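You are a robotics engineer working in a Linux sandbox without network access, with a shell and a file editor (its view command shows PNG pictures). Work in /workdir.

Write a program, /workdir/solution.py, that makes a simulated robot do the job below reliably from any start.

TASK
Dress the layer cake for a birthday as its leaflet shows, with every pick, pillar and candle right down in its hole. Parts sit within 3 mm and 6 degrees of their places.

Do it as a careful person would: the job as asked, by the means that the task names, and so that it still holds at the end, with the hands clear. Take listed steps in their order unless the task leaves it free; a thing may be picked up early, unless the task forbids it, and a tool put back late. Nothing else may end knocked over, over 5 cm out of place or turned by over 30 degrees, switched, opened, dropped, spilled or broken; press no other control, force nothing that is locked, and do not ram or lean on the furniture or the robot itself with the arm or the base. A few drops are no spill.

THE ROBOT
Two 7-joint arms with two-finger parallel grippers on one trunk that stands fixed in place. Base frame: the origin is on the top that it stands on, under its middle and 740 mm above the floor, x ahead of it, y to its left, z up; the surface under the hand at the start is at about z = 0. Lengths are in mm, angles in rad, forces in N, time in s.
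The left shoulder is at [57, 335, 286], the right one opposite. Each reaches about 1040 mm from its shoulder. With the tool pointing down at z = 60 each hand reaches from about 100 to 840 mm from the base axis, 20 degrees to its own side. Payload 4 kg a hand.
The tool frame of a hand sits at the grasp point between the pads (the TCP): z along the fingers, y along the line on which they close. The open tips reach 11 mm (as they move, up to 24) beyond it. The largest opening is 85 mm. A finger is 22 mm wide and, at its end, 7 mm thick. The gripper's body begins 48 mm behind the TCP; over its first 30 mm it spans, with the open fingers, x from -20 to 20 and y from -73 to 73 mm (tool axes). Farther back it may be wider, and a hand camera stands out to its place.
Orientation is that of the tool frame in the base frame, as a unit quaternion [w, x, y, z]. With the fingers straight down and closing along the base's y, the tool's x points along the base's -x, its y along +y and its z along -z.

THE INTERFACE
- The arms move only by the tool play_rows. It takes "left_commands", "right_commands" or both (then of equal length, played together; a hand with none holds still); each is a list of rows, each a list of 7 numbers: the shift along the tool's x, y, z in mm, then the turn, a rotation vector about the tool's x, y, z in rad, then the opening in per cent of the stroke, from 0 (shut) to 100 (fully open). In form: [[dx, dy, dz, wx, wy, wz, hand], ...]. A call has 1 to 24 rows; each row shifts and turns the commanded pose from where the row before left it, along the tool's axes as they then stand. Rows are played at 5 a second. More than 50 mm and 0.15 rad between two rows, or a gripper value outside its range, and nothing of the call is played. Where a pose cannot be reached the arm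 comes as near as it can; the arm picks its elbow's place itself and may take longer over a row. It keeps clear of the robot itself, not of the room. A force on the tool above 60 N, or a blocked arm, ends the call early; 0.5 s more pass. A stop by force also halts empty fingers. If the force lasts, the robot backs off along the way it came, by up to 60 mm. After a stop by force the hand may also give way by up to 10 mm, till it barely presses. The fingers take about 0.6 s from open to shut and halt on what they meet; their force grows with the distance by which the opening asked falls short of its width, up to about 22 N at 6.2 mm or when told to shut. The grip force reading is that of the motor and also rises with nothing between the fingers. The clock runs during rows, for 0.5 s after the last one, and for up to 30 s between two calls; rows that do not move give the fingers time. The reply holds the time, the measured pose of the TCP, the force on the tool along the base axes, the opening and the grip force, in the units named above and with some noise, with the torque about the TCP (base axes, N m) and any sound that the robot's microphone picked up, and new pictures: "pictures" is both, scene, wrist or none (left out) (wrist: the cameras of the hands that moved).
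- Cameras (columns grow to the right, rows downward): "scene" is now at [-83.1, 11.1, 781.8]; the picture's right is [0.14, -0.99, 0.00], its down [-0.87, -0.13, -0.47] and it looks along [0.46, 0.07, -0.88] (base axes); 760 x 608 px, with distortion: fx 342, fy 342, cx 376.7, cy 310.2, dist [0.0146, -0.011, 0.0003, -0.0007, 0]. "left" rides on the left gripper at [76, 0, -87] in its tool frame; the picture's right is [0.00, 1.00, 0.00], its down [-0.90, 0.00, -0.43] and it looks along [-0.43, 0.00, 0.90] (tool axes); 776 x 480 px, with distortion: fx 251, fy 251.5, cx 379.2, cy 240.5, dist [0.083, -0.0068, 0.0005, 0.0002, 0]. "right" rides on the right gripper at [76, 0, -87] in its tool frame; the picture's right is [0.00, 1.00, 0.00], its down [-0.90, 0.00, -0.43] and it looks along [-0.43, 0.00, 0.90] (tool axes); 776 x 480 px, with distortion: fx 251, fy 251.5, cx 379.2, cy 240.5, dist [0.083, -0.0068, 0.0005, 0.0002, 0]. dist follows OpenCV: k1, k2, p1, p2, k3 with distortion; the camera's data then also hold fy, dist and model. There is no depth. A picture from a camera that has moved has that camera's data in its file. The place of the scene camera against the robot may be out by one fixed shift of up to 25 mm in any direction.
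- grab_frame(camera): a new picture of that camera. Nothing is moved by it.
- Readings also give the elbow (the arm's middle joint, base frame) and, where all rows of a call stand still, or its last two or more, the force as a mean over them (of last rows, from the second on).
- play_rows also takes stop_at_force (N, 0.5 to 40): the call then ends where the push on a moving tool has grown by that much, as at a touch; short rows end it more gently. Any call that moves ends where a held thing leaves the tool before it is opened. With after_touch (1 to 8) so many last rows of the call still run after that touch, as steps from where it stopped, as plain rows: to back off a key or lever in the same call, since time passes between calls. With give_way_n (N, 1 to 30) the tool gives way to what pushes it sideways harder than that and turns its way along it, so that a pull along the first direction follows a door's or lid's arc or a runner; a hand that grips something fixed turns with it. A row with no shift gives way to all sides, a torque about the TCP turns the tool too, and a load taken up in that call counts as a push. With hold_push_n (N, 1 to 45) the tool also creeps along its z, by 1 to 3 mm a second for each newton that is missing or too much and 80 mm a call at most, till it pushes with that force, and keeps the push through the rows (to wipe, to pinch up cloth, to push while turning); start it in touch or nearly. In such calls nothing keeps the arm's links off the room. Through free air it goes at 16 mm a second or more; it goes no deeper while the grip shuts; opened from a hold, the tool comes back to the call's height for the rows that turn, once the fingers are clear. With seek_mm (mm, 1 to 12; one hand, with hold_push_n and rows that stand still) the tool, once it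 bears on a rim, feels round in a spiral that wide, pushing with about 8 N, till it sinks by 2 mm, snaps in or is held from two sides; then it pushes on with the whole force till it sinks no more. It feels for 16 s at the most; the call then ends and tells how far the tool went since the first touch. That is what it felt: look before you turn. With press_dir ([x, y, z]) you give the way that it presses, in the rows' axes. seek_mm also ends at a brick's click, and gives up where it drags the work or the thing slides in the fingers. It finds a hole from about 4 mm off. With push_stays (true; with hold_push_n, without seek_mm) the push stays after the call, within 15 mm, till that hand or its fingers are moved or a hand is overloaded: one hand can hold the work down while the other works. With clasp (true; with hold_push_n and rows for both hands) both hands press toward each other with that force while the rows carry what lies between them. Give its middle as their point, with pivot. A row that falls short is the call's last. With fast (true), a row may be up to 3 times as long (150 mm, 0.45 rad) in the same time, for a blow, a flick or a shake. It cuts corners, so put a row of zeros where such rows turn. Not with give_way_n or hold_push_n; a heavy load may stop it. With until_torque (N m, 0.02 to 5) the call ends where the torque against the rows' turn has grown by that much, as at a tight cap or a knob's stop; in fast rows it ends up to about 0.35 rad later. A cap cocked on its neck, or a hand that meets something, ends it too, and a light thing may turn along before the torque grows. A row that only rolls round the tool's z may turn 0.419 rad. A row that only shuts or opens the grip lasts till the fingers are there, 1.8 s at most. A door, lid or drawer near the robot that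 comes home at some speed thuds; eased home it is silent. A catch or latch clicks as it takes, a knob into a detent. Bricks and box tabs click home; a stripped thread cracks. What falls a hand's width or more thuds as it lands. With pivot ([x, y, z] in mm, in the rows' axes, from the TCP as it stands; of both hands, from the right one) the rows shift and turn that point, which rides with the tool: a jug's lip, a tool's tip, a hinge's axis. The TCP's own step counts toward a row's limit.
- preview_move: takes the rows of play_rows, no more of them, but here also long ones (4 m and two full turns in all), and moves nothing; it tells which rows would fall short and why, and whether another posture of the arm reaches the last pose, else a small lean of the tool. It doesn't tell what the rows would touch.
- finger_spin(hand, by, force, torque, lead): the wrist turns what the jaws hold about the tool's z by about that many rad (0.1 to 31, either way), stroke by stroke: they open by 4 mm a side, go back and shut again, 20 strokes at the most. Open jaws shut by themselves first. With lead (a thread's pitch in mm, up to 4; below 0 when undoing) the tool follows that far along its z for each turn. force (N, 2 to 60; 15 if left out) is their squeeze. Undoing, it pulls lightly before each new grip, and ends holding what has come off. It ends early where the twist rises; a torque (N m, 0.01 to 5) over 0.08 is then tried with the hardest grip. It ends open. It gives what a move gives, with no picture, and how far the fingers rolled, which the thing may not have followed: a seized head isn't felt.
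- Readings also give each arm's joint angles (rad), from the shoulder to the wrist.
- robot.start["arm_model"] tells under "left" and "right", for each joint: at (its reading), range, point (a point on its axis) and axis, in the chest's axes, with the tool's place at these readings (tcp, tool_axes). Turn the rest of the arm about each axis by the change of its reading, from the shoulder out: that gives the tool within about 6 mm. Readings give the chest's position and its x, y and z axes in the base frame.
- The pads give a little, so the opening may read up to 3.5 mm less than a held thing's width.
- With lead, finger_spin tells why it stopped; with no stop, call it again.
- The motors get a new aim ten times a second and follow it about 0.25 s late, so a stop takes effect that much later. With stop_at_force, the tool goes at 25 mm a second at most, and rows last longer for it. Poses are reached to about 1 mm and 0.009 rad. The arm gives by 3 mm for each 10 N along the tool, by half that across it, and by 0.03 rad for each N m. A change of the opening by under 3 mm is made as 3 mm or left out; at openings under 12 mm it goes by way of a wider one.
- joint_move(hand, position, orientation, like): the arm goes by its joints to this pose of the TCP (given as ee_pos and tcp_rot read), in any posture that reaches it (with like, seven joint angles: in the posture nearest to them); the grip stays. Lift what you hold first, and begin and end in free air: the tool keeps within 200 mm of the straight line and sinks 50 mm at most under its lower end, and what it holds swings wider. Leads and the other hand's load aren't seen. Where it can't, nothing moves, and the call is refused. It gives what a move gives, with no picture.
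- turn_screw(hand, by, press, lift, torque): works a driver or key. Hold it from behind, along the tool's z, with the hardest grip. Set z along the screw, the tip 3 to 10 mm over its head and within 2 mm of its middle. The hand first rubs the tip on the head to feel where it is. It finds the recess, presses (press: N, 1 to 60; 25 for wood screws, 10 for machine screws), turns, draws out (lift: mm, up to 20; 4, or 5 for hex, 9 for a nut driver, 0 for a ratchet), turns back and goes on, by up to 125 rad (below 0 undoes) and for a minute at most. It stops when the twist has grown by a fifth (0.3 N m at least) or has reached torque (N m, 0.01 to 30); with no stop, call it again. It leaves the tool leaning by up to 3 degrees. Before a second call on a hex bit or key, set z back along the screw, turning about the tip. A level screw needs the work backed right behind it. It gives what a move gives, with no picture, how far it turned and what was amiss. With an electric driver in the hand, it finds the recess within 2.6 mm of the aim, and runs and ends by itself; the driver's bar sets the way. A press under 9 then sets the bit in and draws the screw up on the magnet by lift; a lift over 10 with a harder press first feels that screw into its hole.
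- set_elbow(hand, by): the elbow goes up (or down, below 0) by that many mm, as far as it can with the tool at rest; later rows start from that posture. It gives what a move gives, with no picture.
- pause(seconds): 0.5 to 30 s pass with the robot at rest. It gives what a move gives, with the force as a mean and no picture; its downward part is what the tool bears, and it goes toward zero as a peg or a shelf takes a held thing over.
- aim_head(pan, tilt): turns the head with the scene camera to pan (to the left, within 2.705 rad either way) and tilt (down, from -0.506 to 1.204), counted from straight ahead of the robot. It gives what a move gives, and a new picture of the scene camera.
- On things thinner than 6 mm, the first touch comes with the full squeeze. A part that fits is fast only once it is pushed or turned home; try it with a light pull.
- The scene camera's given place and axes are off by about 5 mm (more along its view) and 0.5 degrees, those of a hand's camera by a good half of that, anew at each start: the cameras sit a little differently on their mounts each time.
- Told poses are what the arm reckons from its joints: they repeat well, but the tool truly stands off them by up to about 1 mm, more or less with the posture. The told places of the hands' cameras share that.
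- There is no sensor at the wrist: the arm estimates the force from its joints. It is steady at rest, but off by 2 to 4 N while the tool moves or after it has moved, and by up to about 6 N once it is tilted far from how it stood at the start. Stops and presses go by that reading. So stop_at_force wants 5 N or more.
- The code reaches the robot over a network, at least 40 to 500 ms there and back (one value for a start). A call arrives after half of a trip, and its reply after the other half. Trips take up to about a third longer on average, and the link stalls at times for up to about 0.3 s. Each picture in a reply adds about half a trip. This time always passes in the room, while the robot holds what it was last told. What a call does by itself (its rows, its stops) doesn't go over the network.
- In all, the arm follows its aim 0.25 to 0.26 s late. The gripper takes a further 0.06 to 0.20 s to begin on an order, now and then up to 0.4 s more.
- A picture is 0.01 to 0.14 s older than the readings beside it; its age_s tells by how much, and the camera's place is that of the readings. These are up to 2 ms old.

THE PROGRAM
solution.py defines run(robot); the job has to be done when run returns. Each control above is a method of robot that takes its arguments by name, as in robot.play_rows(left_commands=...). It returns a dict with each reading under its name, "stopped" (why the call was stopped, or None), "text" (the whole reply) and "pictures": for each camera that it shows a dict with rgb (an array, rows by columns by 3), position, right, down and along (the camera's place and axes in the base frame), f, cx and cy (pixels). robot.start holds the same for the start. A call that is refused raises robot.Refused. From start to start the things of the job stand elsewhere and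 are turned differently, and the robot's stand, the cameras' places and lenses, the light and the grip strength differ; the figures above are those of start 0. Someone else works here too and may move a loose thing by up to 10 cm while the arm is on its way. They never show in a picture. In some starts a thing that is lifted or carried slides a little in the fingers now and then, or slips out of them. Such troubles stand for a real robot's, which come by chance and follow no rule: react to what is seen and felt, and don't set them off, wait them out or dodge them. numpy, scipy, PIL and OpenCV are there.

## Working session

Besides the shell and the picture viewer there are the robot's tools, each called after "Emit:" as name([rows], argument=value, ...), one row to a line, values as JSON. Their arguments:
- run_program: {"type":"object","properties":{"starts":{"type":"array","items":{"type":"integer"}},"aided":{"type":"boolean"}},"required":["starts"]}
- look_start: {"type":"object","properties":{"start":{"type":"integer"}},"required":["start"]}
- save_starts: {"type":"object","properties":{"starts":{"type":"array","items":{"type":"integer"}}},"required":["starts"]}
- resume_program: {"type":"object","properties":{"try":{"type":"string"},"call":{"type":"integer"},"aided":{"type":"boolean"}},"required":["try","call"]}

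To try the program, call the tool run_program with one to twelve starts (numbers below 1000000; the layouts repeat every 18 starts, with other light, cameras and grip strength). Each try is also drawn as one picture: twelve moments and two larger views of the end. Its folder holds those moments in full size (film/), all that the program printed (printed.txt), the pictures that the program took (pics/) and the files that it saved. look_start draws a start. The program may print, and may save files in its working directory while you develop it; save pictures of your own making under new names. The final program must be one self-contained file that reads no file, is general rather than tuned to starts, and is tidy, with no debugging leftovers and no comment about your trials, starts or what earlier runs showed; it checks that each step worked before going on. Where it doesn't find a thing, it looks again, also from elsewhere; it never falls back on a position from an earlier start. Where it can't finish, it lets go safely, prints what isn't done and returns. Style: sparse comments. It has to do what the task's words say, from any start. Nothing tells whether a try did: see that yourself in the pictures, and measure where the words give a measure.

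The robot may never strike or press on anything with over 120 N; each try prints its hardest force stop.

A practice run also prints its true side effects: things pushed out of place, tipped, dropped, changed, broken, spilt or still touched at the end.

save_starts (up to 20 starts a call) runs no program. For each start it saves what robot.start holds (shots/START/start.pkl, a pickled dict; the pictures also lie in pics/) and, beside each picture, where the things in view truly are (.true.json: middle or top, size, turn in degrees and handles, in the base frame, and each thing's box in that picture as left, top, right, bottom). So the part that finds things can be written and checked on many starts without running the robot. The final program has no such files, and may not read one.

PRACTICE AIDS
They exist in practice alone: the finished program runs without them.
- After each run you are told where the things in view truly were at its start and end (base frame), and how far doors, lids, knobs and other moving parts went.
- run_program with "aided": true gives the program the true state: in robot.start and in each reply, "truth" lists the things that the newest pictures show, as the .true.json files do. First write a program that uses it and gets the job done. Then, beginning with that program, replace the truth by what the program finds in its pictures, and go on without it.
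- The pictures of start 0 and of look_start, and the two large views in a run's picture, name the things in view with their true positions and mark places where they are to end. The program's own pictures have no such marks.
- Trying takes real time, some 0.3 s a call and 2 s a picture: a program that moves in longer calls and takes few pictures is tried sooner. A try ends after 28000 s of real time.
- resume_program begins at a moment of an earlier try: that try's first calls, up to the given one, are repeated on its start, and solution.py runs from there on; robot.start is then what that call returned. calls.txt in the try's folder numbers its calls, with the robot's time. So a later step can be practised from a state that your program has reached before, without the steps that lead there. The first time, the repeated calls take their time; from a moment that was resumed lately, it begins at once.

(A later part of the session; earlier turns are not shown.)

Emit:
run_program(starts=[117,119,120,121,123,128], aided=true)

```text
start 117: the program ran to its end; ended at 3646 s after 2008 calls; force stops 0; side effects: none; picture: runs/028_start117/film.png
truly, at the start (base frame, mm): layer cake middle [335.0, -40.0, 39.0], turned -90.0 degrees; cake pillar middle [449.0, 362.0, 11.0], turned -136.0 degrees; cake pillar middle [357.0, 215.0, 50.0], turned -90.0 degrees; cake pillar middle [392.0, 111.0, 11.0], turned -87.0 degrees; honeycomb plate middle [460.0, 215.0, 37.0], turned -90.0 degrees; hexagon cake middle [91.0, -47.0, 18.0], turned 3.0 degrees; candle holder middle [434.0, -402.0, 8.0], turned -63.0 degrees; birthday candle middle [368.0, -246.0, 36.0], turned -95.0 degrees; hexagon cake middle [119.0, -204.0, 18.0], turned -95.0 degrees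; candle holder middle [162.0, -71.0, 8.0], turned -2.0 degrees; birthday candle middle [364.0, -296.0, 36.0], turned -95.0 degrees; hexagon cake middle [272.0, -419.0, 18.0], turned 177.0 degrees; candle holder middle [422.0, -322.0, 8.0], turned 115.0 degrees; birthday candle middle [359.0, -346.0, 36.0], turned -95.0 degrees; sugar bee middle [331.0, 299.0, 9.0], turned -1.0 degrees; sugar bee middle [476.0, 115.0, 19.0], turned 117.0 degrees
truly, at the end (base frame, mm): layer cake middle [335.0, -40.0, 39.0], turned -90.0 degrees; cake pillar middle [382.0, -41.0, 87.0], turned 74.0 degrees; honeycomb plate middle [336.0, -41.0, 157.0], turned -90.0 degrees; hexagon cake middle [357.0, -76.0, 152.0], turned -150.0 degrees; candle holder middle [356.0, -5.0, 169.0], turned -71.0 degrees; birthday candle middle [356.0, -6.0, 203.0], turned -105.0 degrees; hexagon cake middle [356.0, -5.0, 152.0], turned -150.0 degrees; candle holder middle [296.0, -41.0, 169.0], turned -44.0 degrees; birthday candle middle [357.0, -76.0, 203.0], turned -166.0 degrees; hexagon cake middle [295.0, -41.0, 152.0], turned 89.0 degrees; candle holder middle [357.0, -76.0, 169.0], turned -134.0 degrees; birthday candle middle [296.0, -41.0, 203.0], turned -115.0 degrees; sugar bee middle [414.0, -86.0, 75.0], turned 60.0 degrees; sugar bee middle [255.0, -86.0, 75.0], turned 120.0 degrees; sugar bee middle [336.0, 52.0, 75.0], turned 0.0 degrees; sugar bee middle [335.0, -132.0, 75.0], turned 0.0 degrees

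start 119: the program ran to its end; ended at 2080 s after 1251 calls; force stops 0; side effects: none; picture: runs/028_start119/film.png
truly, at the start (base frame, mm): layer cake middle [335.0, 160.0, 39.0], turned -90.0 degrees; cake pillar middle [357.0, 470.0, 50.0], turned -90.0 degrees; cake pillar middle [357.0, 415.0, 50.0], turned -90.0 degrees; cake pillar middle [392.0, 304.0, 11.0], turned 37.0 degrees; honeycomb plate middle [561.0, 446.0, 37.0], turned 69.0 degrees; hexagon cake middle [125.0, 41.0, 18.0], turned -84.0 degrees; candle holder middle [251.0, -143.0, 8.0], turned -54.0 degrees; birthday candle middle [398.0, -6.0, 36.0], turned -86.0 degrees; hexagon cake middle [354.0, -235.0, 18.0], turned -84.0 degrees; candle holder middle [502.0, 126.0, 8.0], turned 164.0 degrees; birthday candle middle [402.0, -56.0, 36.0], turned -86.0 degrees; hexagon cake middle [115.0, -160.0, 18.0], turned 85.0 degrees; candle holder middle [250.0, -98.0, 8.0], turned 52.0 degrees; birthday candle middle [405.0, -106.0, 36.0], turned -86.0 degrees; sugar bee middle [299.0, 533.0, 8.0], turned -34.0 degrees; sugar bee middle [208.0, 479.0, 8.0], turned -30.0 degrees
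truly, at the end (base frame, mm): layer cake middle [335.0, 160.0, 39.0], turned -90.0 degrees; honeycomb plate middle [335.0, 159.0, 157.0], turned 29.0 degrees; hexagon cake middle [356.0, 123.0, 152.0], turned 149.0 degrees; candle holder middle [355.0, 123.0, 169.0], turned -123.0 degrees; birthday candle middle [295.0, 158.0, 203.0], turned -47.0 degrees; hexagon cake middle [295.0, 159.0, 152.0], turned 149.0 degrees; candle holder middle [357.0, 194.0, 169.0], turned 1.0 degrees; birthday candle middle [355.0, 123.0, 203.0], turned -103.0 degrees; hexagon cake middle [356.0, 194.0, 152.0], turned -31.0 degrees; candle holder middle [295.0, 158.0, 169.0], turned -134.0 degrees; birthday candle middle [357.0, 194.0, 203.0], turned -118.0 degrees; sugar bee middle [255.0, 206.0, 75.0], turned 60.0 degrees; sugar bee middle [336.0, 68.0, 75.0], turned 0.0 degrees; sugar bee middle [415.0, 206.0, 75.0], turned -61.0 degrees; sugar bee middle [335.0, 251.0, 75.0], turned 0.0 degrees; sugar bee middle [415.0, 114.0, 75.0], turned 60.0 degrees

start 120: the program ran to its end; ended at 3098 s after 1569 calls; force stops 0; side effects: none; picture: runs/028_start120/film.png
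truly, at the start (base frame, mm): layer cake middle [279.0, 88.0, 39.0], turned -135.0 degrees; cake pillar middle [514.0, 292.0, 50.0], turned -135.0 degrees; cake pillar middle [475.0, 253.0, 50.0], turned -135.0 degrees; cake pillar middle [382.0, 197.0, 11.0], turned -107.0 degrees; honeycomb plate middle [643.0, 168.0, 37.0], turned -174.0 degrees; hexagon cake middle [83.0, 145.0, 18.0], turned -116.0 degrees; candle holder middle [-113.0, -78.0, 8.0], turned -129.0 degrees; birthday candle middle [242.0, -154.0, 36.0], turned -165.0 degrees; hexagon cake middle [95.0, -54.0, 18.0], turned -159.0 degrees; candle holder middle [411.0, -18.0, 8.0], turned 17.0 degrees; birthday candle middle [194.0, -167.0, 36.0], turned -165.0 degrees; hexagon cake middle [-110.0, 57.0, 18.0], turned 113.0 degrees; candle holder middle [204.0, -199.0, 8.0], turned -115.0 degrees; birthday candle middle [146.0, -180.0, 36.0], turned -165.0 degrees; sugar bee middle [483.0, 39.0, 8.0], turned 75.0 degrees; sugar bee middle [289.0, 401.0, 6.0], turned -169.0 degrees
truly, at the end (base frame, mm): layer cake middle [279.0, 88.0, 39.0], turned -135.0 degrees; honeycomb plate middle [279.0, 88.0, 157.0], turned -15.0 degrees; hexagon cake middle [250.0, 117.0, 152.0], turned -15.0 degrees; candle holder middle [250.0, 117.0, 169.0], turned -130.0 degrees; birthday candle middle [319.0, 99.0, 203.0], turned -73.0 degrees; hexagon cake middle [319.0, 99.0, 152.0], turned -135.0 degrees; candle holder middle [268.0, 49.0, 169.0], turned 36.0 degrees; birthday candle middle [268.0, 49.0, 203.0], turned -96.0 degrees; hexagon cake middle [269.0, 49.0, 152.0], turned 46.0 degrees; candle holder middle [319.0, 99.0, 169.0], turned -52.0 degrees; birthday candle middle [250.0, 117.0, 203.0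], turned -29.0 degrees; sugar bee middle [303.0, 0.0, 75.0], turned -165.0 degrees; sugar bee middle [368.0, 65.0, 75.0], turned 75.0 degrees; sugar bee middle [255.0, 177.0, 75.0], turned -165.0 degrees; sugar bee middle [190.0, 111.0, 75.0], turned 75.0 degrees; sugar bee middle [214.0, 23.0, 75.0], turned -45.0 degrees

start 121: the program ran to its end; ended at 2562 s after 1512 calls; force stops 0; side effects: none; picture: runs/028_start121/film.png
truly, at the start (base frame, mm): layer cake middle [339.0, -11.0, 39.0], turned -90.0 degrees; cake pillar middle [354.0, 375.0, 11.0], turned 95.0 degrees; cake pillar middle [357.0, 215.0, 50.0], turned -90.0 degrees; cake pillar middle [357.0, 160.0, 50.0], turned -90.0 degrees; honeycomb plate middle [460.0, 215.0, 37.0], turned -90.0 degrees; hexagon cake middle [153.0, -135.0, 18.0], turned -118.0 degrees; candle holder middle [463.0, -305.0, 8.0], turned -98.0 degrees; birthday candle middle [368.0, -178.0, 36.0], turned -91.0 degrees; hexagon cake middle [229.0, -328.0, 18.0], turned -62.0 degrees; candle holder middle [357.0, -432.0, 8.0], turned 148.0 degrees; birthday candle middle [368.0, -228.0, 36.0], turned -91.0 degrees; hexagon cake middle [157.0, -421.0, 18.0], turned -4.0 degrees; candle holder middle [400.0, -184.0, 8.0], turned -150.0 degrees; birthday candle middle [367.0, -278.0, 36.0], turned -91.0 degrees; sugar bee middle [528.0, 321.0, 23.0], turned -5.0 degrees; sugar bee middle [423.0, 368.0, 8.0], turned -160.0 degrees
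truly, at the end (base frame, mm): layer cake middle [339.0, -12.0, 39.0], turned -90.0 degrees; cake pillar middle [386.0, -12.0, 87.0], turned -40.0 degrees; cake pillar middle [316.0, -52.0, 87.0], turned -26.0 degrees; honeycomb plate middle [340.0, -12.0, 157.0], turned -91.0 degrees; hexagon cake middle [299.0, -12.0, 152.0], turned 89.0 degrees; candle holder middle [361.0, -48.0, 169.0], turned -166.0 degrees; birthday candle middle [360.0, 22.0, 203.0], turned -7.0 degrees; hexagon cake middle [361.0, -48.0, 152.0], turned -30.0 degrees; candle holder middle [299.0, -12.0, 169.0], turned -128.0 degrees; birthday candle middle [361.0, -48.0, 203.0], turned -153.0 degrees; hexagon cake middle [361.0, 22.0, 152.0], turned 148.0 degrees; candle holder middle [360.0, 22.0, 169.0], turned -96.0 degrees; birthday candle middle [299.0, -12.0, 203.0], turned -145.0 degrees; sugar bee middle [260.0, -58.0, 75.0], turned 120.0 degrees; sugar bee middle [339.0, -104.0, 75.0], turned 0.0 degrees; sugar bee middle [339.0, 81.0, 75.0], turned 180.0 degrees

start 123: the program ran to its end; ended at 2496 s after 1522 calls; force stops 0; side effects: none; picture: runs/028_start123/film.png
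truly, at the start (base frame, mm): layer cake middle [335.0, 110.0, 39.0], turned -90.0 degrees; cake pillar middle [286.0, 423.0, 11.0], turned -156.0 degrees; cake pillar middle [269.0, 341.0, 50.0], turned -82.0 degrees; cake pillar middle [474.0, 289.0, 11.0], turned -7.0 degrees; honeycomb plate middle [557.0, 436.0, 37.0], turned 88.0 degrees; hexagon cake middle [226.0, -76.0, 18.0], turned -72.0 degrees; candle holder middle [499.0, -181.0, 8.0], turned -89.0 degrees; birthday candle middle [369.0, -61.0, 36.0], turned -95.0 degrees; hexagon cake middle [217.0, -176.0, 18.0], turned -157.0 degrees; candle holder middle [396.0, -49.0, 8.0], turned 158.0 degrees; birthday candle middle [365.0, -111.0, 36.0], turned -95.0 degrees; hexagon cake middle [285.0, -270.0, 18.0], turned -58.0 degrees; candle holder middle [399.0, -253.0, 8.0], turned -48.0 degrees; birthday candle middle [361.0, -161.0, 36.0], turned -95.0 degrees; sugar bee middle [423.0, 302.0, 8.0], turned 90.0 degrees; sugar bee middle [464.0, 138.0, 8.0], turned 171.0 degrees
truly, at the end (base frame, mm): layer cake middle [336.0, 110.0, 39.0], turned -90.0 degrees; honeycomb plate middle [335.0, 109.0, 157.0], turned 30.0 degrees; hexagon cake middle [295.0, 108.0, 152.0], turned 150.0 degrees; candle holder middle [295.0, 109.0, 169.0], turned -91.0 degrees; birthday candle middle [356.0, 144.0, 203.0], turned -82.0 degrees; hexagon cake middle [356.0, 145.0, 152.0], turned -89.0 degrees; candle holder middle [356.0, 73.0, 169.0], turned 158.0 degrees; birthday candle middle [295.0, 109.0, 203.0], turned -153.0 degrees; hexagon cake middle [356.0, 73.0, 152.0], turned -29.0 degrees; candle holder middle [356.0, 144.0, 169.0], turned -42.0 degrees; birthday candle middle [356.0, 73.0, 203.0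], turned -61.0 degrees; sugar bee middle [257.0, 63.0, 75.0], turned 120.0 degrees; sugar bee middle [415.0, 63.0, 75.0], turned -119.0 degrees; sugar bee middle [256.0, 156.0, 75.0], turned -120.0 degrees; sugar bee middle [336.0, 202.0, 75.0], turned 180.0 degrees; sugar bee middle [335.0, 18.0, 75.0], turned -180.0 degrees

start 128: the program ran to its end; ended at 10049 s after 5129 calls; force stops 0; side effects: none; picture: runs/028_start128/film.png
truly, at the start (base frame, mm): layer cake middle [373.0, 11.0, 39.0], turned -88.0 degrees; cake pillar middle [434.0, 313.0, 11.0], turned -172.0 degrees; cake pillar middle [357.0, 265.0, 50.0], turned -90.0 degrees; cake pillar middle [357.0, 210.0, 50.0], turned -90.0 degrees; honeycomb plate middle [529.0, 282.0, 37.0], turned -90.0 degrees; hexagon cake middle [179.0, -149.0, 18.0], turned -119.0 degrees; candle holder middle [423.0, -332.0, 8.0], turned 102.0 degrees; birthday candle middle [363.0, -165.0, 36.0], turned -89.0 degrees; hexagon cake middle [189.0, -279.0, 18.0], turned -14.0 degrees; candle holder middle [504.0, -226.0, 8.0], turned -70.0 degrees; birthday candle middle [364.0, -215.0, 36.0], turned -89.0 degrees; hexagon cake middle [289.0, -351.0, 18.0], turned -150.0 degrees; candle holder middle [409.0, -251.0, 8.0], turned -167.0 degrees; birthday candle middle [364.0, -265.0, 36.0], turned -89.0 degrees; sugar bee middle [264.0, 75.0, 10.0], turned -70.0 degrees; sugar bee middle [354.0, 355.0, 6.0], turned 85.0 degrees
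truly, at the end (base frame, mm): layer cake middle [374.0, 10.0, 39.0], turned -88.0 degrees; cake pillar middle [419.0, 11.0, 87.0], turned 132.0 degrees; cake pillar middle [351.0, -31.0, 87.0], turned -21.0 degrees; cake pillar middle [349.0, 49.0, 87.0], turned -47.0 degrees; honeycomb plate middle [373.0, 10.0, 157.0], turned -89.0 degrees; hexagon cake middle [393.0, 45.0, 152.0], turned 31.0 degrees; candle holder middle [393.0, 45.0, 169.0], turned -59.0 degrees; birthday candle middle [393.0, 45.0, 203.0], turned 14.0 degrees; hexagon cake middle [332.0, 10.0, 152.0], turned -149.0 degrees; candle holder middle [332.0, 10.0, 169.0], turned 37.0 degrees; birthday candle middle [361.0, 28.0, 181.0], turned -18.0 degrees; hexagon cake middle [395.0, -26.0, 152.0], turned 32.0 degrees; candle holder middle [394.0, -26.0, 169.0], turned 179.0 degrees; birthday candle middle [332.0, 10.0, 203.0], turned -155.0 degrees; sugar bee middle [377.0, -81.0, 75.0], turned -178.0 degrees; sugar bee middle [293.0, 53.0, 75.0], turned -117.0 degrees
Not done: candle (no candle is to be seen).
```

```bash
cd /workdir; for s in 117 119 120 121 123 128; do echo "=== $s"; cat runs/028_start$s/printed.txt | tail -3 | cut -c1-200; grep -E '!!|GAVE|GONE|SOUND|lost|push|REFUSED|SURVEYED' runs/028_start$s/log.txt | cut -c1-130 | head -48; done
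```

```text
=== 117
 190  81  43 SURVEYED missing ['bee'] cpu 38
 368 147  77   push bee right [ 0.5 -0.2 -0.8] [127.5 -34.2   0. ]
 383 153  78 !!  the right arm did not get there: stopped in row 16 (right hand): the force on the tool changed by as much as was 
 590 236 118   push bee right [ 0.5 -0.2 -0.8] [ 98.5 -26.4   0. ]
 604 242 119 !!  the right arm did not get there: stopped in row 12 (right hand): the force on the tool changed by as much as was 
1109 555 188   push bee right [-0.1 -0.3 -0.9] [-122.    0.    0.]
1128 563 189 !!  the bee can't be gripped where it is
1253 645 207   push bee left [-0.5 -0.2 -0.8] [-42.   0.   0.]
1267 651 208 !!  the bee can't be gripped where it is
1309 670 216   push bee left [-0.3 -0.5 -0.8] [52.  0.  0.]
1324 677 217 !!  the bee can't be gripped where it is
1358 691 223   push bee left [-0.5 -0.2 -0.8] [-42.   0.   0.]
1372 697 224 !!  the bee can't be gripped where it is
1524 759 255   push bee left [-0.3 -0.2 -0.9] [52.  0.  0.]
1538 765 256 !!  the bee can't be gripped where it is
1700 837 295 !!  no bee is to be seen
1858 905 334 !!  no bee is to be seen
2024 975 373 !!  no bee is to be seen
2088 997 383   push bee left [-0.4 -0.4 -0.8] [-50.   0.   0.]
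2105 1004 384 !!  the bee can't be gripped where it is
2144 1018 389   push bee left [-0.6 -0.5 -0.7] [50.2 13.5  0. ]
2161 1026 390 !!  the bee can't be gripped where it is
2197 1040 394   push bee left [-0.1 -0.3 -0.9] [-89.1  89.1   0. ]
2215 1047 395 !!  the bee can't be gripped where it is
2258 1060 399   push bee left [-0.2 -0.3 -0.9] [-48.   83.1   0. ]
2275 1067 400 !!  the bee can't be gripped where it is
3010 1562 502   lost hive [ 249.6 -261.6   17. ]
3010 1562 502 !!  the hive is not where it was
3026 1569 505   lost holder [ 423.2 -322.4    7.6]
3054 1582 511   lost holder [ 422.5 -322.4    7.6]
=== 119
 101  40  21 SURVEYED missing [] cpu 17
1676 989 217 !!  the holder has slid in the fingers
=== 120
 219  72  35 SURVEYED missing [] cpu 51
 459 213  62   push bee left [-0.3  0.2 -0.9] [89.1 89.1  0. ]
 479 220  63 !!  the bee can't be gripped where it is
 508 232  67   push bee right [-0.1  0.3 -0.9] [-10.9  40.6   0. ]
 524 238  68 !!  the bee can't be gripped where it is
 659 311  84   push bee left [-0.4 -0.6 -0.7] [ 39.8 -23.    0. ]
 676 317  85 !!  the bee can't be gripped where it is
 718 338  91 REFUSED joint_move it found no way there; nothing moved
 756 352  96 !!  there is no place to look from
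 770 358  98 !!  there is no place to look from
 785 364 100 !!  there is no place to look from
 809 373 101 !!  the bee has to be gripped anew
 963 452 120   push pillar left [-0.1  0.3 -0.9] [-45.  26.   0.]
 980 459 121 !!  the bee can't be gripped where it is
1008 471 125   push bee right [-0.1  0.6 -0.8] [-72.1 -72.1   0. ]
1027 478 126 !!  the bee can't be gripped where it is
1179 558 143   push pillar right [ 0.3 -0.2 -0.9] [-45.  26.   0.]
1195 565 144 !!  the bee can't be gripped where it is
1228 574 148   push pillar right [ 0.1  0.  -1. ] [-45.  26.   0.]
1246 581 149 !!  the bee can't be gripped where it is
1300 603 155   lost bee [314.6 284.    8. ]
1300 603 155 !!  the fingers missed the bee
1341 619 163   push pillar left [-0.6  0.  -0.8] [-65.  112.6   0. ]
1351 623 164 !!  the left arm did not get there: stopped in row 12 (left hand): the force on the tool changed by as much as was as
1361 627 165   push pillar right [ 0.   0.1 -1. ] [ 50.2 -13.5   0. ]
1379 634 166 !!  the bee can't be gripped where it is
1404 644 170   push pillar right [ 0.   0.1 -1. ] [-50.2  13.5   0. ]
1421 652 171 !!  the bee can't be gripped where it is
1915 948 223 !!  there is no place to look from
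1927 953 225 !!  there is no place to look from
1947 961 226 !!  the plate has to be gripped anew
2356 1180 272 !!  the hive can't be brought to its place
2705 1349 306   push holder right [-0.5 -0.2 -0.8] [-48.3 -12.9   0. ]
2721 1355 307 !!  the holder can't be gripped where it is
=== 121
 265  94  43 SURVEYED missing ['bee'] cpu 46
 837 436 110   push bee left [-0.3 -0.2 -0.9] [-91.9  91.9   0. ]
 859 445 111 !!  the bee can't be gripped where it is
 919 472 119 !!  the other hand can't get at the bee
 923 474 120 !!  the other hand can't get at the bee
 942 481 121 !!  the bee has to be gripped anew
1071 564 139   push pillar left [-0.3 -0.2 -0.9] [-63.  109.1   0. ]
1093 572 140 !!  the bee can't be gripped where it is
=== 123
 201  81  43 SURVEYED missing ['bee'] cpu 32
 613 305 109 !!  the other hand can't get at the bee
 618 307 110 !!  the other hand can't get at the bee
 633 314 111 !!  the bee has to be gripped anew
 914 488 152   push bee left [-0.3  0.  -0.9] [19.9 74.4  0. ]
 928 494 153 !!  the left arm did not get there: stopped in row 14 (left hand): the force on the tool changed by as much as was as
 947 503 157   push bee left [-0.3 -0.5 -0.8] [ 44.4 -11.9   0. ]
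 962 510 158 !!  the bee can't be gripped where it is
 992 523 162   push bee left [-0.3  0.5 -0.8] [19.9 74.4  0. ]
1008 529 163 !!  the bee can't be gripped where it is
1132 610 181   lost bee [146.8 403.4  38.2]
1132 610 181 !!  the bee is not where it was
1785 1045 263   lost hexagon cake [ 285.  -270.4   18. ]
1785 1045 263 !!  the hexagon cake is not where it was
2158 1287 309   push holder left [-0.3 -0.1 -0.9] [ 79.7 -46.    0. ]
2176 1293 310 !!  the holder can't be gripped where it is
=== 128
Not done: candle (no candle is to be seen).
 102  43  25 SURVEYED missing [] cpu 26
 122  51  27   push bee right [ 0.4  0.4 -0.8] [-35.4 -35.4   0. ]
 137  57  28 !!  the bee can't be gripped where it is
 175  79  34 !!  the right arm did not get there: stopped in row 1 (right hand): the held thing left the tool; the commanded pose 
 177  80  34   GONE at [184.3 238.9 122.5] yaw -106 tilt 90
 188  86  37   lost bee [211.4 187.1   8. ]
 451 273  73 REFUSED joint_move it found no way there; nothing moved
 451 273  73 !!  the bee can't be brought to its place
 453 275  74 REFUSED joint_move it found no way there; nothing moved
 453 275  74 !!  the bee can't be brought to its place
 471 282  75 !!  the bee has to be gripped anew
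 506 301  81 !!  the other hand can't get at the bee
 510 303  82 !!  the other hand can't get at the bee
 527 310  83 !!  the bee has to be gripped anew
 657 393 104   push pillar left [ 0.1 -0.6 -0.8] [-26.4 -98.5   0. ]
 676 402 105 !!  the bee can't be gripped where it is
 889 580 134 !!  the bee does not go into its place
1036 715 152 !!  the bee does not go into its place
1189 856 166 !!  the bee does not go into its place
1215 867 167 !!  the bee has to be gripped anew
1427 1027 200 !!  the bee does not go into its place
1516 1080 210   push bee left [-0.1 -0.3 -0.9] [92.7 24.8  0. ]
1534 1089 211 !!  the bee can't be gripped where it is
1549 1097 215   push bee left [-0.5  0.2 -0.8] [-93.3  93.3   0. ]
1569 1106 216 !!  the bee can't be gripped where it is
1682 1177 233   push bee right [ 0.2 -0.3 -0.9] [-112.6  -65.     0. ]
1701 1185 234 !!  the bee can't be gripped where it is
1756 1211 242 !!  the other hand can't get at the bee
1760 1213 243 !!  the other hand can't get at the bee
1778 1220 244 !!  the bee has to be gripped anew
1853 1255 255 !!  the cake is not where it was
2360 1673 323   GONE at [ 287.6 -353.7  133.8] yaw -120 tilt 0
2360 1673 323 !!  the hexagon cake has left the fingers
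2690 1906 376 SOUND heard: thud
2690 1906 376 !!  the right arm did not get there: stopped in row 4 (right hand): the held thing left the tool; the commanded pose
2690 1906 376   GONE at [ 441.6 -335.   248.7] yaw -109 tilt 90
3177 2297 450 !!  the candle does not go into its place
3227 2335 458 !!  the candle does not sit in its place
3697 2543 546 !!  no candle is to be seen
3835 2607 585 !!  no candle is to be seen
4052 2693 624 !!  no candle is to be seen
4256 2773 663 !!  no candle is to be seen
4444 2849 702 !!  no candle is to be seen
4632 2922 741 !!  no candle is to be seen
4847 3005 780 !!  no candle is to be seen
5004 3076 819 !!  no candle is to be seen
5184 3152 858 !!  no candle is to be seen
5360 3224 897 !!  no candle is to be seen
```

```bash
cd /workdir && awk '$1>=3040 && $1<=3420' runs/028_start128/log.txt | grep -v -E 'settle|side off' | cut -c1-210
```

```text
3041 2164 434   refit candle match 0.90 n 19 vote 0.89 shown 0.67 d [-0.2 -1.3  0. ] [ 0.   0.  -0.5]
3041 2164 434   refit rack match 0.78 n 92 vote 0.91 shown 0.86 d [-0.1 -0.8  0. ] [-0.  -0.   0.5]
3041 2164 434   refit candle match 0.85 n 12 vote 0.65 shown 0.44 d [-1.3 -0.5  0. ] [ 0.  -0.  -1.2]
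3044 2166 435   refit candle match 0.90 n 26 vote 0.94 shown 0.67 d [-0.4 -1.9  0. ] [0.  0.  0.4]
3044 2166 435   refit rack match 0.78 n 92 vote 0.94 shown 0.83 d [ 0.1 -0.3  0. ] [-0.   0.   0.4]
3044 2166 435   refit candle match 0.73 n 7 vote -0.42 shown 0.04 d [-0.9  0.3 -0. ] [-0.  -0.  -0.4]
3050 2171 435   closed 8.0 [ 0.2 -0.   0.4] [-0.2 -0.6 -0.2] at [ 362.  -217.7   35.5] yaw 11 tilt 0 TRUE [2.  1.7 0.5] yaw -89.0 tilt 0
3057 2175 436   refit holder match 0.73 n 34 vote 0.35 shown 0.61 d [-0.8 -3.8  0. ] [0. 0. 0.]
3067 2179 438   refit holder match 0.85 n 41 vote 0.17 shown 0.61 d [-0.4  0.3  0. ] [-0.  0. -0.]
3067 2179 438   grip candle match 0.58 (0.61) n 80 d [ 4.   0.1 -2.2] [-0.9  0.8 -1. ] w 7.6
3070 2181 440   refit holder match 0.83 n 42 vote 0.17 shown 0.61 d [0.2 0.4 0. ] [-0.  0. -0.]
3070 2181 440   grip candle match 0.52 (0.56) n 74 d [ 0.1  0.  -0.4] [-0.7 -0.2 -1.2] w 7.6
3077 2188 440   tip at [330.7   7.6 219.3] yaw -25 tilt 0 TRUE [-1.7  0.4 -3.3] yaw -123.0 tilt 1
3087 2200 440    felt 7.4 [ 0.1 -0.1  1.5  1.5  1.7  1.5  1.8  2.1  2.8  3.5  4.1] [-1.1 -1.2  4.6] [-1.8 -1.6 -1.6] None
3090 2203 442   refit holder match 0.84 n 43 vote 0.23 shown 0.61 d [ 0.  -0.3  0. ] [-0.  0.  0.]
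3090 2203 442   grip candle match 0.53 (0.57) n 76 d [-0.2  0.1 -0.4] [-0.7 -0.2 -2. ] w 7.6
3098 2211 442   tip at [331.3   6.2 219.1] yaw -23 tilt 0 TRUE [-1.3 -0.2 -3.1] yaw -123.0 tilt 1
3108 2223 442    felt 7.4 [-0.2  2.   2.   1.5  2.1  2.2  2.2  2.6  4.   4.8  5. ] [-0.6 -1.4  5.4] [ 0.1  0.9 -2.3] None
3111 2226 444   refit holder match 0.86 n 43 vote 0.14 shown 0.61 d [-0.2  0.6  0. ] [-0.  0.  0.]
3111 2226 444   grip candle match 0.54 (0.58) n 74 d [0.2 0.1 0.4] [-0.7  0.1  1. ] w 7.6
3115 2229 444   tip at [331.5   7.9 218.9] yaw -24 tilt 0 TRUE [-1.5  0.1 -2.9] yaw -123.0 tilt 1
3125 2241 444    felt 7.4 [0.3 1.7 1.8 1.6 2.2 2.1 2.3 3.  3.8 3.9 4.7] [-0.5 -0.4  5.4] [-0.   0.6 -1.9] None
3128 2244 446   refit holder match 0.84 n 43 vote 0.14 shown 0.61 d [0.2 0.2 0. ] [-0.  0.  0.]
3128 2244 446   grip candle match 0.56 (0.60) n 78 d [0.1 0.1 0.5] [-1.   0.9 -0.7] w 7.6
3136 2252 446   tip at [330.3   9.5 219. ] yaw -24 tilt 0 TRUE [-1.3  0.5 -2. ] yaw -123.0 tilt 2
3144 2262 446    felt 9.0 [1.  0.9 0.9 2.7 2.6 2.8 2.6 3.3 3.6] [-0.5 -0.8  4.6] [-0.3  0.3 -0.7] None
3147 2265 448   refit holder match 0.85 n 43 vote 0.18 shown 0.61 d [ 0.3 -0.1  0. ] [-0.  0. -0.]
3147 2265 448   grip candle match 0.54 (0.57) n 77 d [-0.4 -0.   0. ] [-0.6  0.2 -1.2] w 7.6
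3151 2267 448   tip at [329.6   7.8 219.3] yaw -22 tilt 0 TRUE [-1.6  0.2 -2.3] yaw -122.0 tilt 2
3160 2279 448    felt 7.4 [0.4 0.9 1.  2.6 2.7 2.8 2.4 2.7 2.8 3.5 3.6] [ 0.1 -1.   4.3] [-0.7  0.1 -1.5] None
3163 2282 450   refit holder match 0.87 n 43 vote 0.14 shown 0.61 d [0.3 0.2 0. ] [-0.  0. -0.]
3163 2282 450   grip candle match 0.56 (0.60) n 77 d [0.2 0.  0.3] [-0.5  0.2  1.2] w 7.6
3166 2284 450   tip at [331.    7.  218.7] yaw -24 tilt 0 TRUE [-2.  -0.  -1.7] yaw -122.0 tilt 2
3176 2296 450    felt 7.4 [0.8 0.6 1.  1.3 1.4 2.4 2.1 2.4 2.6 3.6 3.9] [-0.9  0.1  4.7] [-0.9  0.2 -1.2] None
3177 2297 450 !!  the candle does not go into its place
3185 2301 451   cake 0.51 0.51 [4.8 1.  0. ] 0.5 
3190 2303 452   refit holder match 0.86 n 35 vote 0.42 shown 0.61 d [-0.3  0.1  0. ] [-0.  0. -0.]
3200 2307 454   refit holder match 0.86 n 43 vote 0.20 shown 0.61 d [-0.2  0.2  0. ] [-0.  0.  0.]
3200 2307 454   grip candle match 0.58 (0.55) n 86 d [-0.3  0.1  3.8] [-1.2 -0.8 -0.7] w 7.6
3202 2309 456   refit holder match 0.83 n 42 vote 0.18 shown 0.61 d [ 0.  -0.1  0. ] [-0.  0.  0.]
3202 2309 456   grip candle match 0.57 (0.60) n 87 d [-0.7 -0.   0.3] [-1.2  1.9 -1.5] w 7.6
3210 2317 456   tip at [329.9   7.1 219.1] yaw -25 tilt 0 TRUE [-0.9  0.9  1.9] yaw -126.0 tilt 3
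3223 2332 456    felt 2.0 [-0.3 -0.4  0.1  0.1  0.2  0.3  0.7  0.5  2.4  2.   2.7  2.   3.2  4.5] [-0.4 -0.3  5. ] [-0.8  0.2 -1.5] None
3227 2335 458   refit holder match 0.69 n 29 vote -0.39 shown 0.32 d [-0.2  0.4  0. ] [-0.  0. -0.]
3227 2335 458   seated 0.26 n 119 at [331.9   9.1 202.8] yaw -178 tilt 2 TRUE [ 26.1  17.9 -21.8] yaw -17.0 tilt 109
3227 2335 458 !!  the candle does not sit in its place
3236 2338 459   cake 0.50 0.50 [4.7 1.1 0. ] 2.1 
3240 2340 460   refit holder match 0.70 n 48 vote -0.41 shown 0.61 d [ 0.1 -0.3  0. ] [-0.  0. -0.]
3246 2343 461   seated 0.10 n 118 at [330.7   9.1 202. ] yaw -177 tilt 1 TRUE [ 27.3  17.9 -21. ] yaw -17.0 tilt 109
3246 2343 461   explore [193. -75.   8.] ['candle']
3255 2347 463   cake 0.43 0.43 [5.  0.7 0. ] -4.3 
3255 2347 463   explore [268. 126.   8.] ['candle']
3267 2351 465   cake 0.49 0.49 [5.2 1.3 0. ] 0.9 
3267 2351 465   explore [ 439. -132.    8.] ['candle']
3275 2355 467   cake 0.50 0.50 [5.1 1.1 0. ] 4.2 
3275 2355 467   explore [427. 231.   8.] ['candle']
3289 2360 469   cake 0.51 0.51 [4.9 1.  0. ] 0.5 
3289 2360 469   explore [196. 327.   8.] ['candle']
3293 2363 471   cake 0.52 0.52 [4.8 1.1 0. ] 1.3 
3293 2363 471   explore [ 349. -375.    8.] ['candle']
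3304 2367 473   cake 0.51 0.51 [4.7 1.1 0. ] 1.2 
3304 2367 473   explore [ 511. -162.    8.] ['candle']
3309 2370 475   cake 0.51 0.51 [4.7 1.  0. ] 4.3 
3309 2370 475   explore [ 304. -102.    8.] ['candle']
3319 2374 477   cake 0.49 0.49 [5.1 0.8 0. ] -4.3 
3319 2374 477   explore [ 121. -282.    8.] ['candle']
3333 2380 479   cake 0.49 0.49 [4.8 1.1 0. ] 0.6 
3333 2380 479   explore [103. 420.   8.] ['candle']
3352 2385 481   cake 0.51 0.51 [4.9 1.  0. ] -0.1 
3352 2385 481   explore [ 478. -438.    8.] ['candle']
3365 2390 483   cake 0.49 0.49 [4.8 1.  0. ] 0.8 
3365 2390 483   explore [532. 156.   8.] ['candle']
3372 2393 485   cake 0.50 0.50 [4.9 0.9 0. ] 2.9 
3372 2393 485   explore [139. 108.   8.] ['candle']
3378 2396 487   cake 0.36 0.05 [3.6 1.3 0. ] -0.7 
3378 2396 487   explore [ 109. -477.    8.] ['candle']
3390 2400 489   cake 0.49 0.49 [4.8 1.  0. ] -0.5 
3390 2400 489   explore [ 28. -57.   8.] ['candle']
3402 2404 491   cake 0.32 0.33 [5.4 1.3 0. ] -1.1 
3402 2404 491   explore [526. 423.   8.] ['candle']
3414 2410 493   cake 0.49 0.49 [4.7 1.1 0. ] 1.7 
3414 2410 493   explore [259.  72.   8.] ['candle']
```

```bash
cd /workdir && grep -A3 SURVEYED runs/028_start128/log.txt | cut -c1-150; grep -A3 SURVEYED runs/028_start119/log.txt | cut -c1-150; awk '$1<3240' runs/028_start128/log.txt | grep -E 'plan|side off|tip at|  cake|taken' | cut -c1-125 | awk 'NR%1==0' | sed -n '1,400p' | grep -E 'side off|tip at' | awk '{k=$4; if (k!=p) print; p=k}' | head -90
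```

```text
 102  43  25 SURVEYED missing [] cpu 26
 102  43  25 scene [ 1.3  3.  11.2 -1.3 -0.2 -3.1]
 102  43  25 left [  0.6   1.5   2.7  -1.1   8.9 -12.1]
 102  43  25 right [ 0.9  1.1 -2.4 -1.1 -0.1  4.2]
 101  40  21 SURVEYED missing [] cpu 17
 101  40  21 scene [-0.5  3.3 30.3 -1.  -1.2 -7.5]
 101  40  21 left [ 0.4 -0.6  0.1  4.  -6.7  9. ]
 101  40  21 right [-1.4  0.9 -2.1 -1.6 -1.1 -0.9]
 253 119  47   side off [ 0.  0. -0.]
 263 129  49   tip at [449.4  57.3 107.8] yaw 122 tilt 0 TRUE [ 1.6  0.7 -0.8] yaw 122.0 tilt 1
 272 140  51   side off [0. 0. 0.]
 280 148  51   tip at [449.   58.5 107.4] yaw 122 tilt 0 TRUE [ 2.   0.5 -0.4] yaw 122.0 tilt 2
 304 176  53   side off [-0. -0. -0.]
 386 223  66   tip at [369.8 103.6 108.3] yaw 2 tilt 0
 411 251  68   side off [-0.1 -0.3  1.2]
 622 361 100   tip at [292.7  55.8 108.4] yaw -119 tilt 0
 645 387 102   side off [ 0.4  1.  -0. ]
 759 447 120   tip at [295.3 -36.1 108.3] yaw -59 tilt 0
 774 463 122   side off [0. 0. 0.]
 789 475 126   tip at [295.6 -36.8 108. ] yaw -58 tilt 0
 800 488 128   side off [0. 0. 0.]
 807 493 128   tip at [296.6 -36.6 107.8] yaw -58 tilt 0
 821 509 130   side off [ 0.  0. -0.]
 830 517 130   tip at [295.5 -34.8 107.7] yaw -58 tilt 0
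 844 533 132   side off [0. 0. 0.]
 852 541 132   tip at [294.1 -36.3 107.4] yaw -58 tilt 0
 866 557 134   side off [-0. -0.  0.]
 875 565 134   tip at [294.7 -37.5 108.1] yaw -58 tilt 0
 913 591 138   side off [0. 0. 0.]
 922 599 138   tip at [295.3 -36.8 108. ] yaw -58 tilt 0
 938 617 140   side off [ 0.  0. -0.]
 953 629 144   tip at [295.6 -35.7 108. ] yaw -58 tilt 0
 967 645 146   side off [-0. -0.  0.]
 976 653 146   tip at [296.7 -36.2 107.4] yaw -58 tilt 0
 990 669 148   side off [-0. -0.  0.]
 996 674 148   tip at [295.7 -35.4 107.3] yaw -58 tilt 0
1002 681 150   side off [ 0.  0. -0.]
1006 683 150   tip at [294.5 -37.  108.4] yaw -58 tilt 0
1020 699 152   side off [0. 0. 0.]
1024 701 152   tip at [295.5 -37.7 107.7] yaw -58 tilt 0
1062 726 156   side off [0. 0. 0.]
1070 733 156   tip at [295.5 -37.  108.1] yaw -59 tilt 0
1085 749 158   side off [ 0. -0.  0.]
1091 754 158   tip at [295.4 -36.7 107.8] yaw -59 tilt 0
1106 770 160   side off [-0. -0.  0.]
1113 776 160   tip at [296.9 -36.9 107.9] yaw -59 tilt 0
1127 793 162   side off [ 0.  0. -0.]
1131 795 162   tip at [295.6 -35.6 107.2] yaw -59 tilt 0
1146 811 164   side off [0. 0. 0.]
1152 816 164   tip at [294.6 -37.2 107.6] yaw -59 tilt 0
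1168 834 166   side off [ 0.  0. -0.]
1177 842 166   tip at [296.3 -38.7 107.6] yaw -58 tilt 0
1229 874 170   side off [0. 0. 0.]
1323 924 186   tip at [292.7 -39.1 108.6] yaw 122 tilt 0
1333 935 188   side off [-0.9  0.8 -1. ]
1336 936 188   tip at [293.3 -39.5 108.4] yaw 122 tilt 0
1346 948 190   side off [-0.2  0.7 -1. ]
1354 956 190   tip at [294.  -39.4 108.4] yaw 122 tilt 0
1367 970 192   side off [ 0.4  0.5 -0.8]
1371 972 192   tip at [293.2 -38.1 108.4] yaw 122 tilt 1
1381 984 194   side off [ 0.3  0.5 -0.7]
1390 992 194   tip at [292.  -39.2 108.9] yaw 122 tilt 0
1401 1004 196   side off [-1.6  0.  -0.6]
1415 1016 200   tip at [293.8 -40.2 108.4] yaw 122 tilt 0
1449 1038 204   side off [-1.3 -0.1 -0. ]
1455 1042 206   tip at [293.1 -38.9 108.4] yaw 123 tilt 1
1480 1070 208   side off [-0.1  0.5 -0.7]
1636 1142 229   tip at [376.7 -81.3 107.8] yaw 2 tilt 0 TRUE [-1.7  0.3 -1.8] yaw -179.0 tilt 1
1660 1170 231   side off [ 0.3  0.2 -1.2]
1880 1273 261   tip at [452.5 -33.1 106.8] yaw 62 tilt 0 TRUE [-0.5 -0.9 -0.8] yaw 62.0 tilt 5
1890 1284 263   side off [0.  0.2 0.1]
1898 1292 263   tip at [452.1 -33.6 107.4] yaw 62 tilt 0 TRUE [-0.1 -0.4 -1.4] yaw 62.0 tilt 5
1911 1305 265   side off [0.1 0.  0.3]
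1914 1307 265   tip at [453.6 -33.8 107.4] yaw 62 tilt 1 TRUE [-0.6 -1.2 -0.4] yaw 62.0 tilt 4
1927 1321 267   side off [-0.   0.4  0. ]
1935 1329 267   tip at [456.6 -32.4 108.6] yaw 62 tilt 0 TRUE [-0.6 -0.6 -0.6] yaw 62.0 tilt 3
1959 1357 269   side off [ 0.1 -0.   0.3]
2024 1399 280   tip at [420.9  11.6 126.5] yaw -118 tilt 0 TRUE [-1.9 -0.6 -0.5] yaw 138.0 tilt 0
2053 1431 282   side off [ 1.2  0.9 -0.9]
2103 1463 289   tip at [350.4  49.9 126.4] yaw 47 tilt 0 TRUE [-0.4  0.1  0.6] yaw -49.0 tilt 0
2130 1495 291   side off [-0.   0.9 -1.1]
2173 1524 297   tip at [352.  -30.2 127.1] yaw 76 tilt 0 TRUE [-1.   0.2 -0.1] yaw -20.0 tilt 1
2201 1556 299   side off [ 1.7  1.1 -0.6]
2243 1586 305   tip at [371.9   9.7 170.5] yaw 61 tilt 0 TRUE [1.1 1.3 0.5] yaw -89.0 tilt 1
2263 1606 307   side off [-0.2 -1.   0.2]
2308 1636 316   tip at [392.5  44.7 161. ] yaw -118 tilt 0 TRUE [0.5 2.3 0. ] yaw 32.0 tilt 1
2327 1652 318   side off [-1.4 -2.4  0.1]
2427 1709 334   tip at [332.5   8.6 160.8] yaw 2 tilt 0 TRUE [ 0.5  0.4 -0.8] yaw -148.0 tilt 0
2445 1724 336   side off [-0.9 -0.7  1.2]
2498 1754 345   tip at [393.6 -25.8 161.1] yaw 123 tilt 0 TRUE [ 1.4 -0.2 -0.1] yaw 33.0 tilt 1
2517 1770 347   side off [-1.8 -1.  -0.3]
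2580 1808 359   tip at [371.5   8.3 215.6] yaw 16 tilt 0
2591 1821 361   side off [ 0.3 -0.4 -0.8]
2602 1826 365   tip at [371.2   7.3 215.1] yaw 23 tilt 0
2614 1840 367   side off [-1.2 -1.1 -0.9]
2626 1850 369   tip at [372.8   8.4 214.6] yaw 24 tilt 0
2637 1863 371   side off [-0.6 -1.  -0.9]
2642 1867 371   tip at [371.6   8.9 214.6] yaw 23 tilt 0
```

```bash
cd /workdir && python hv.py 028 128 w45 held 436-437 452-455 331,9,195 456-459 && echo ok
```

```text
ok
```

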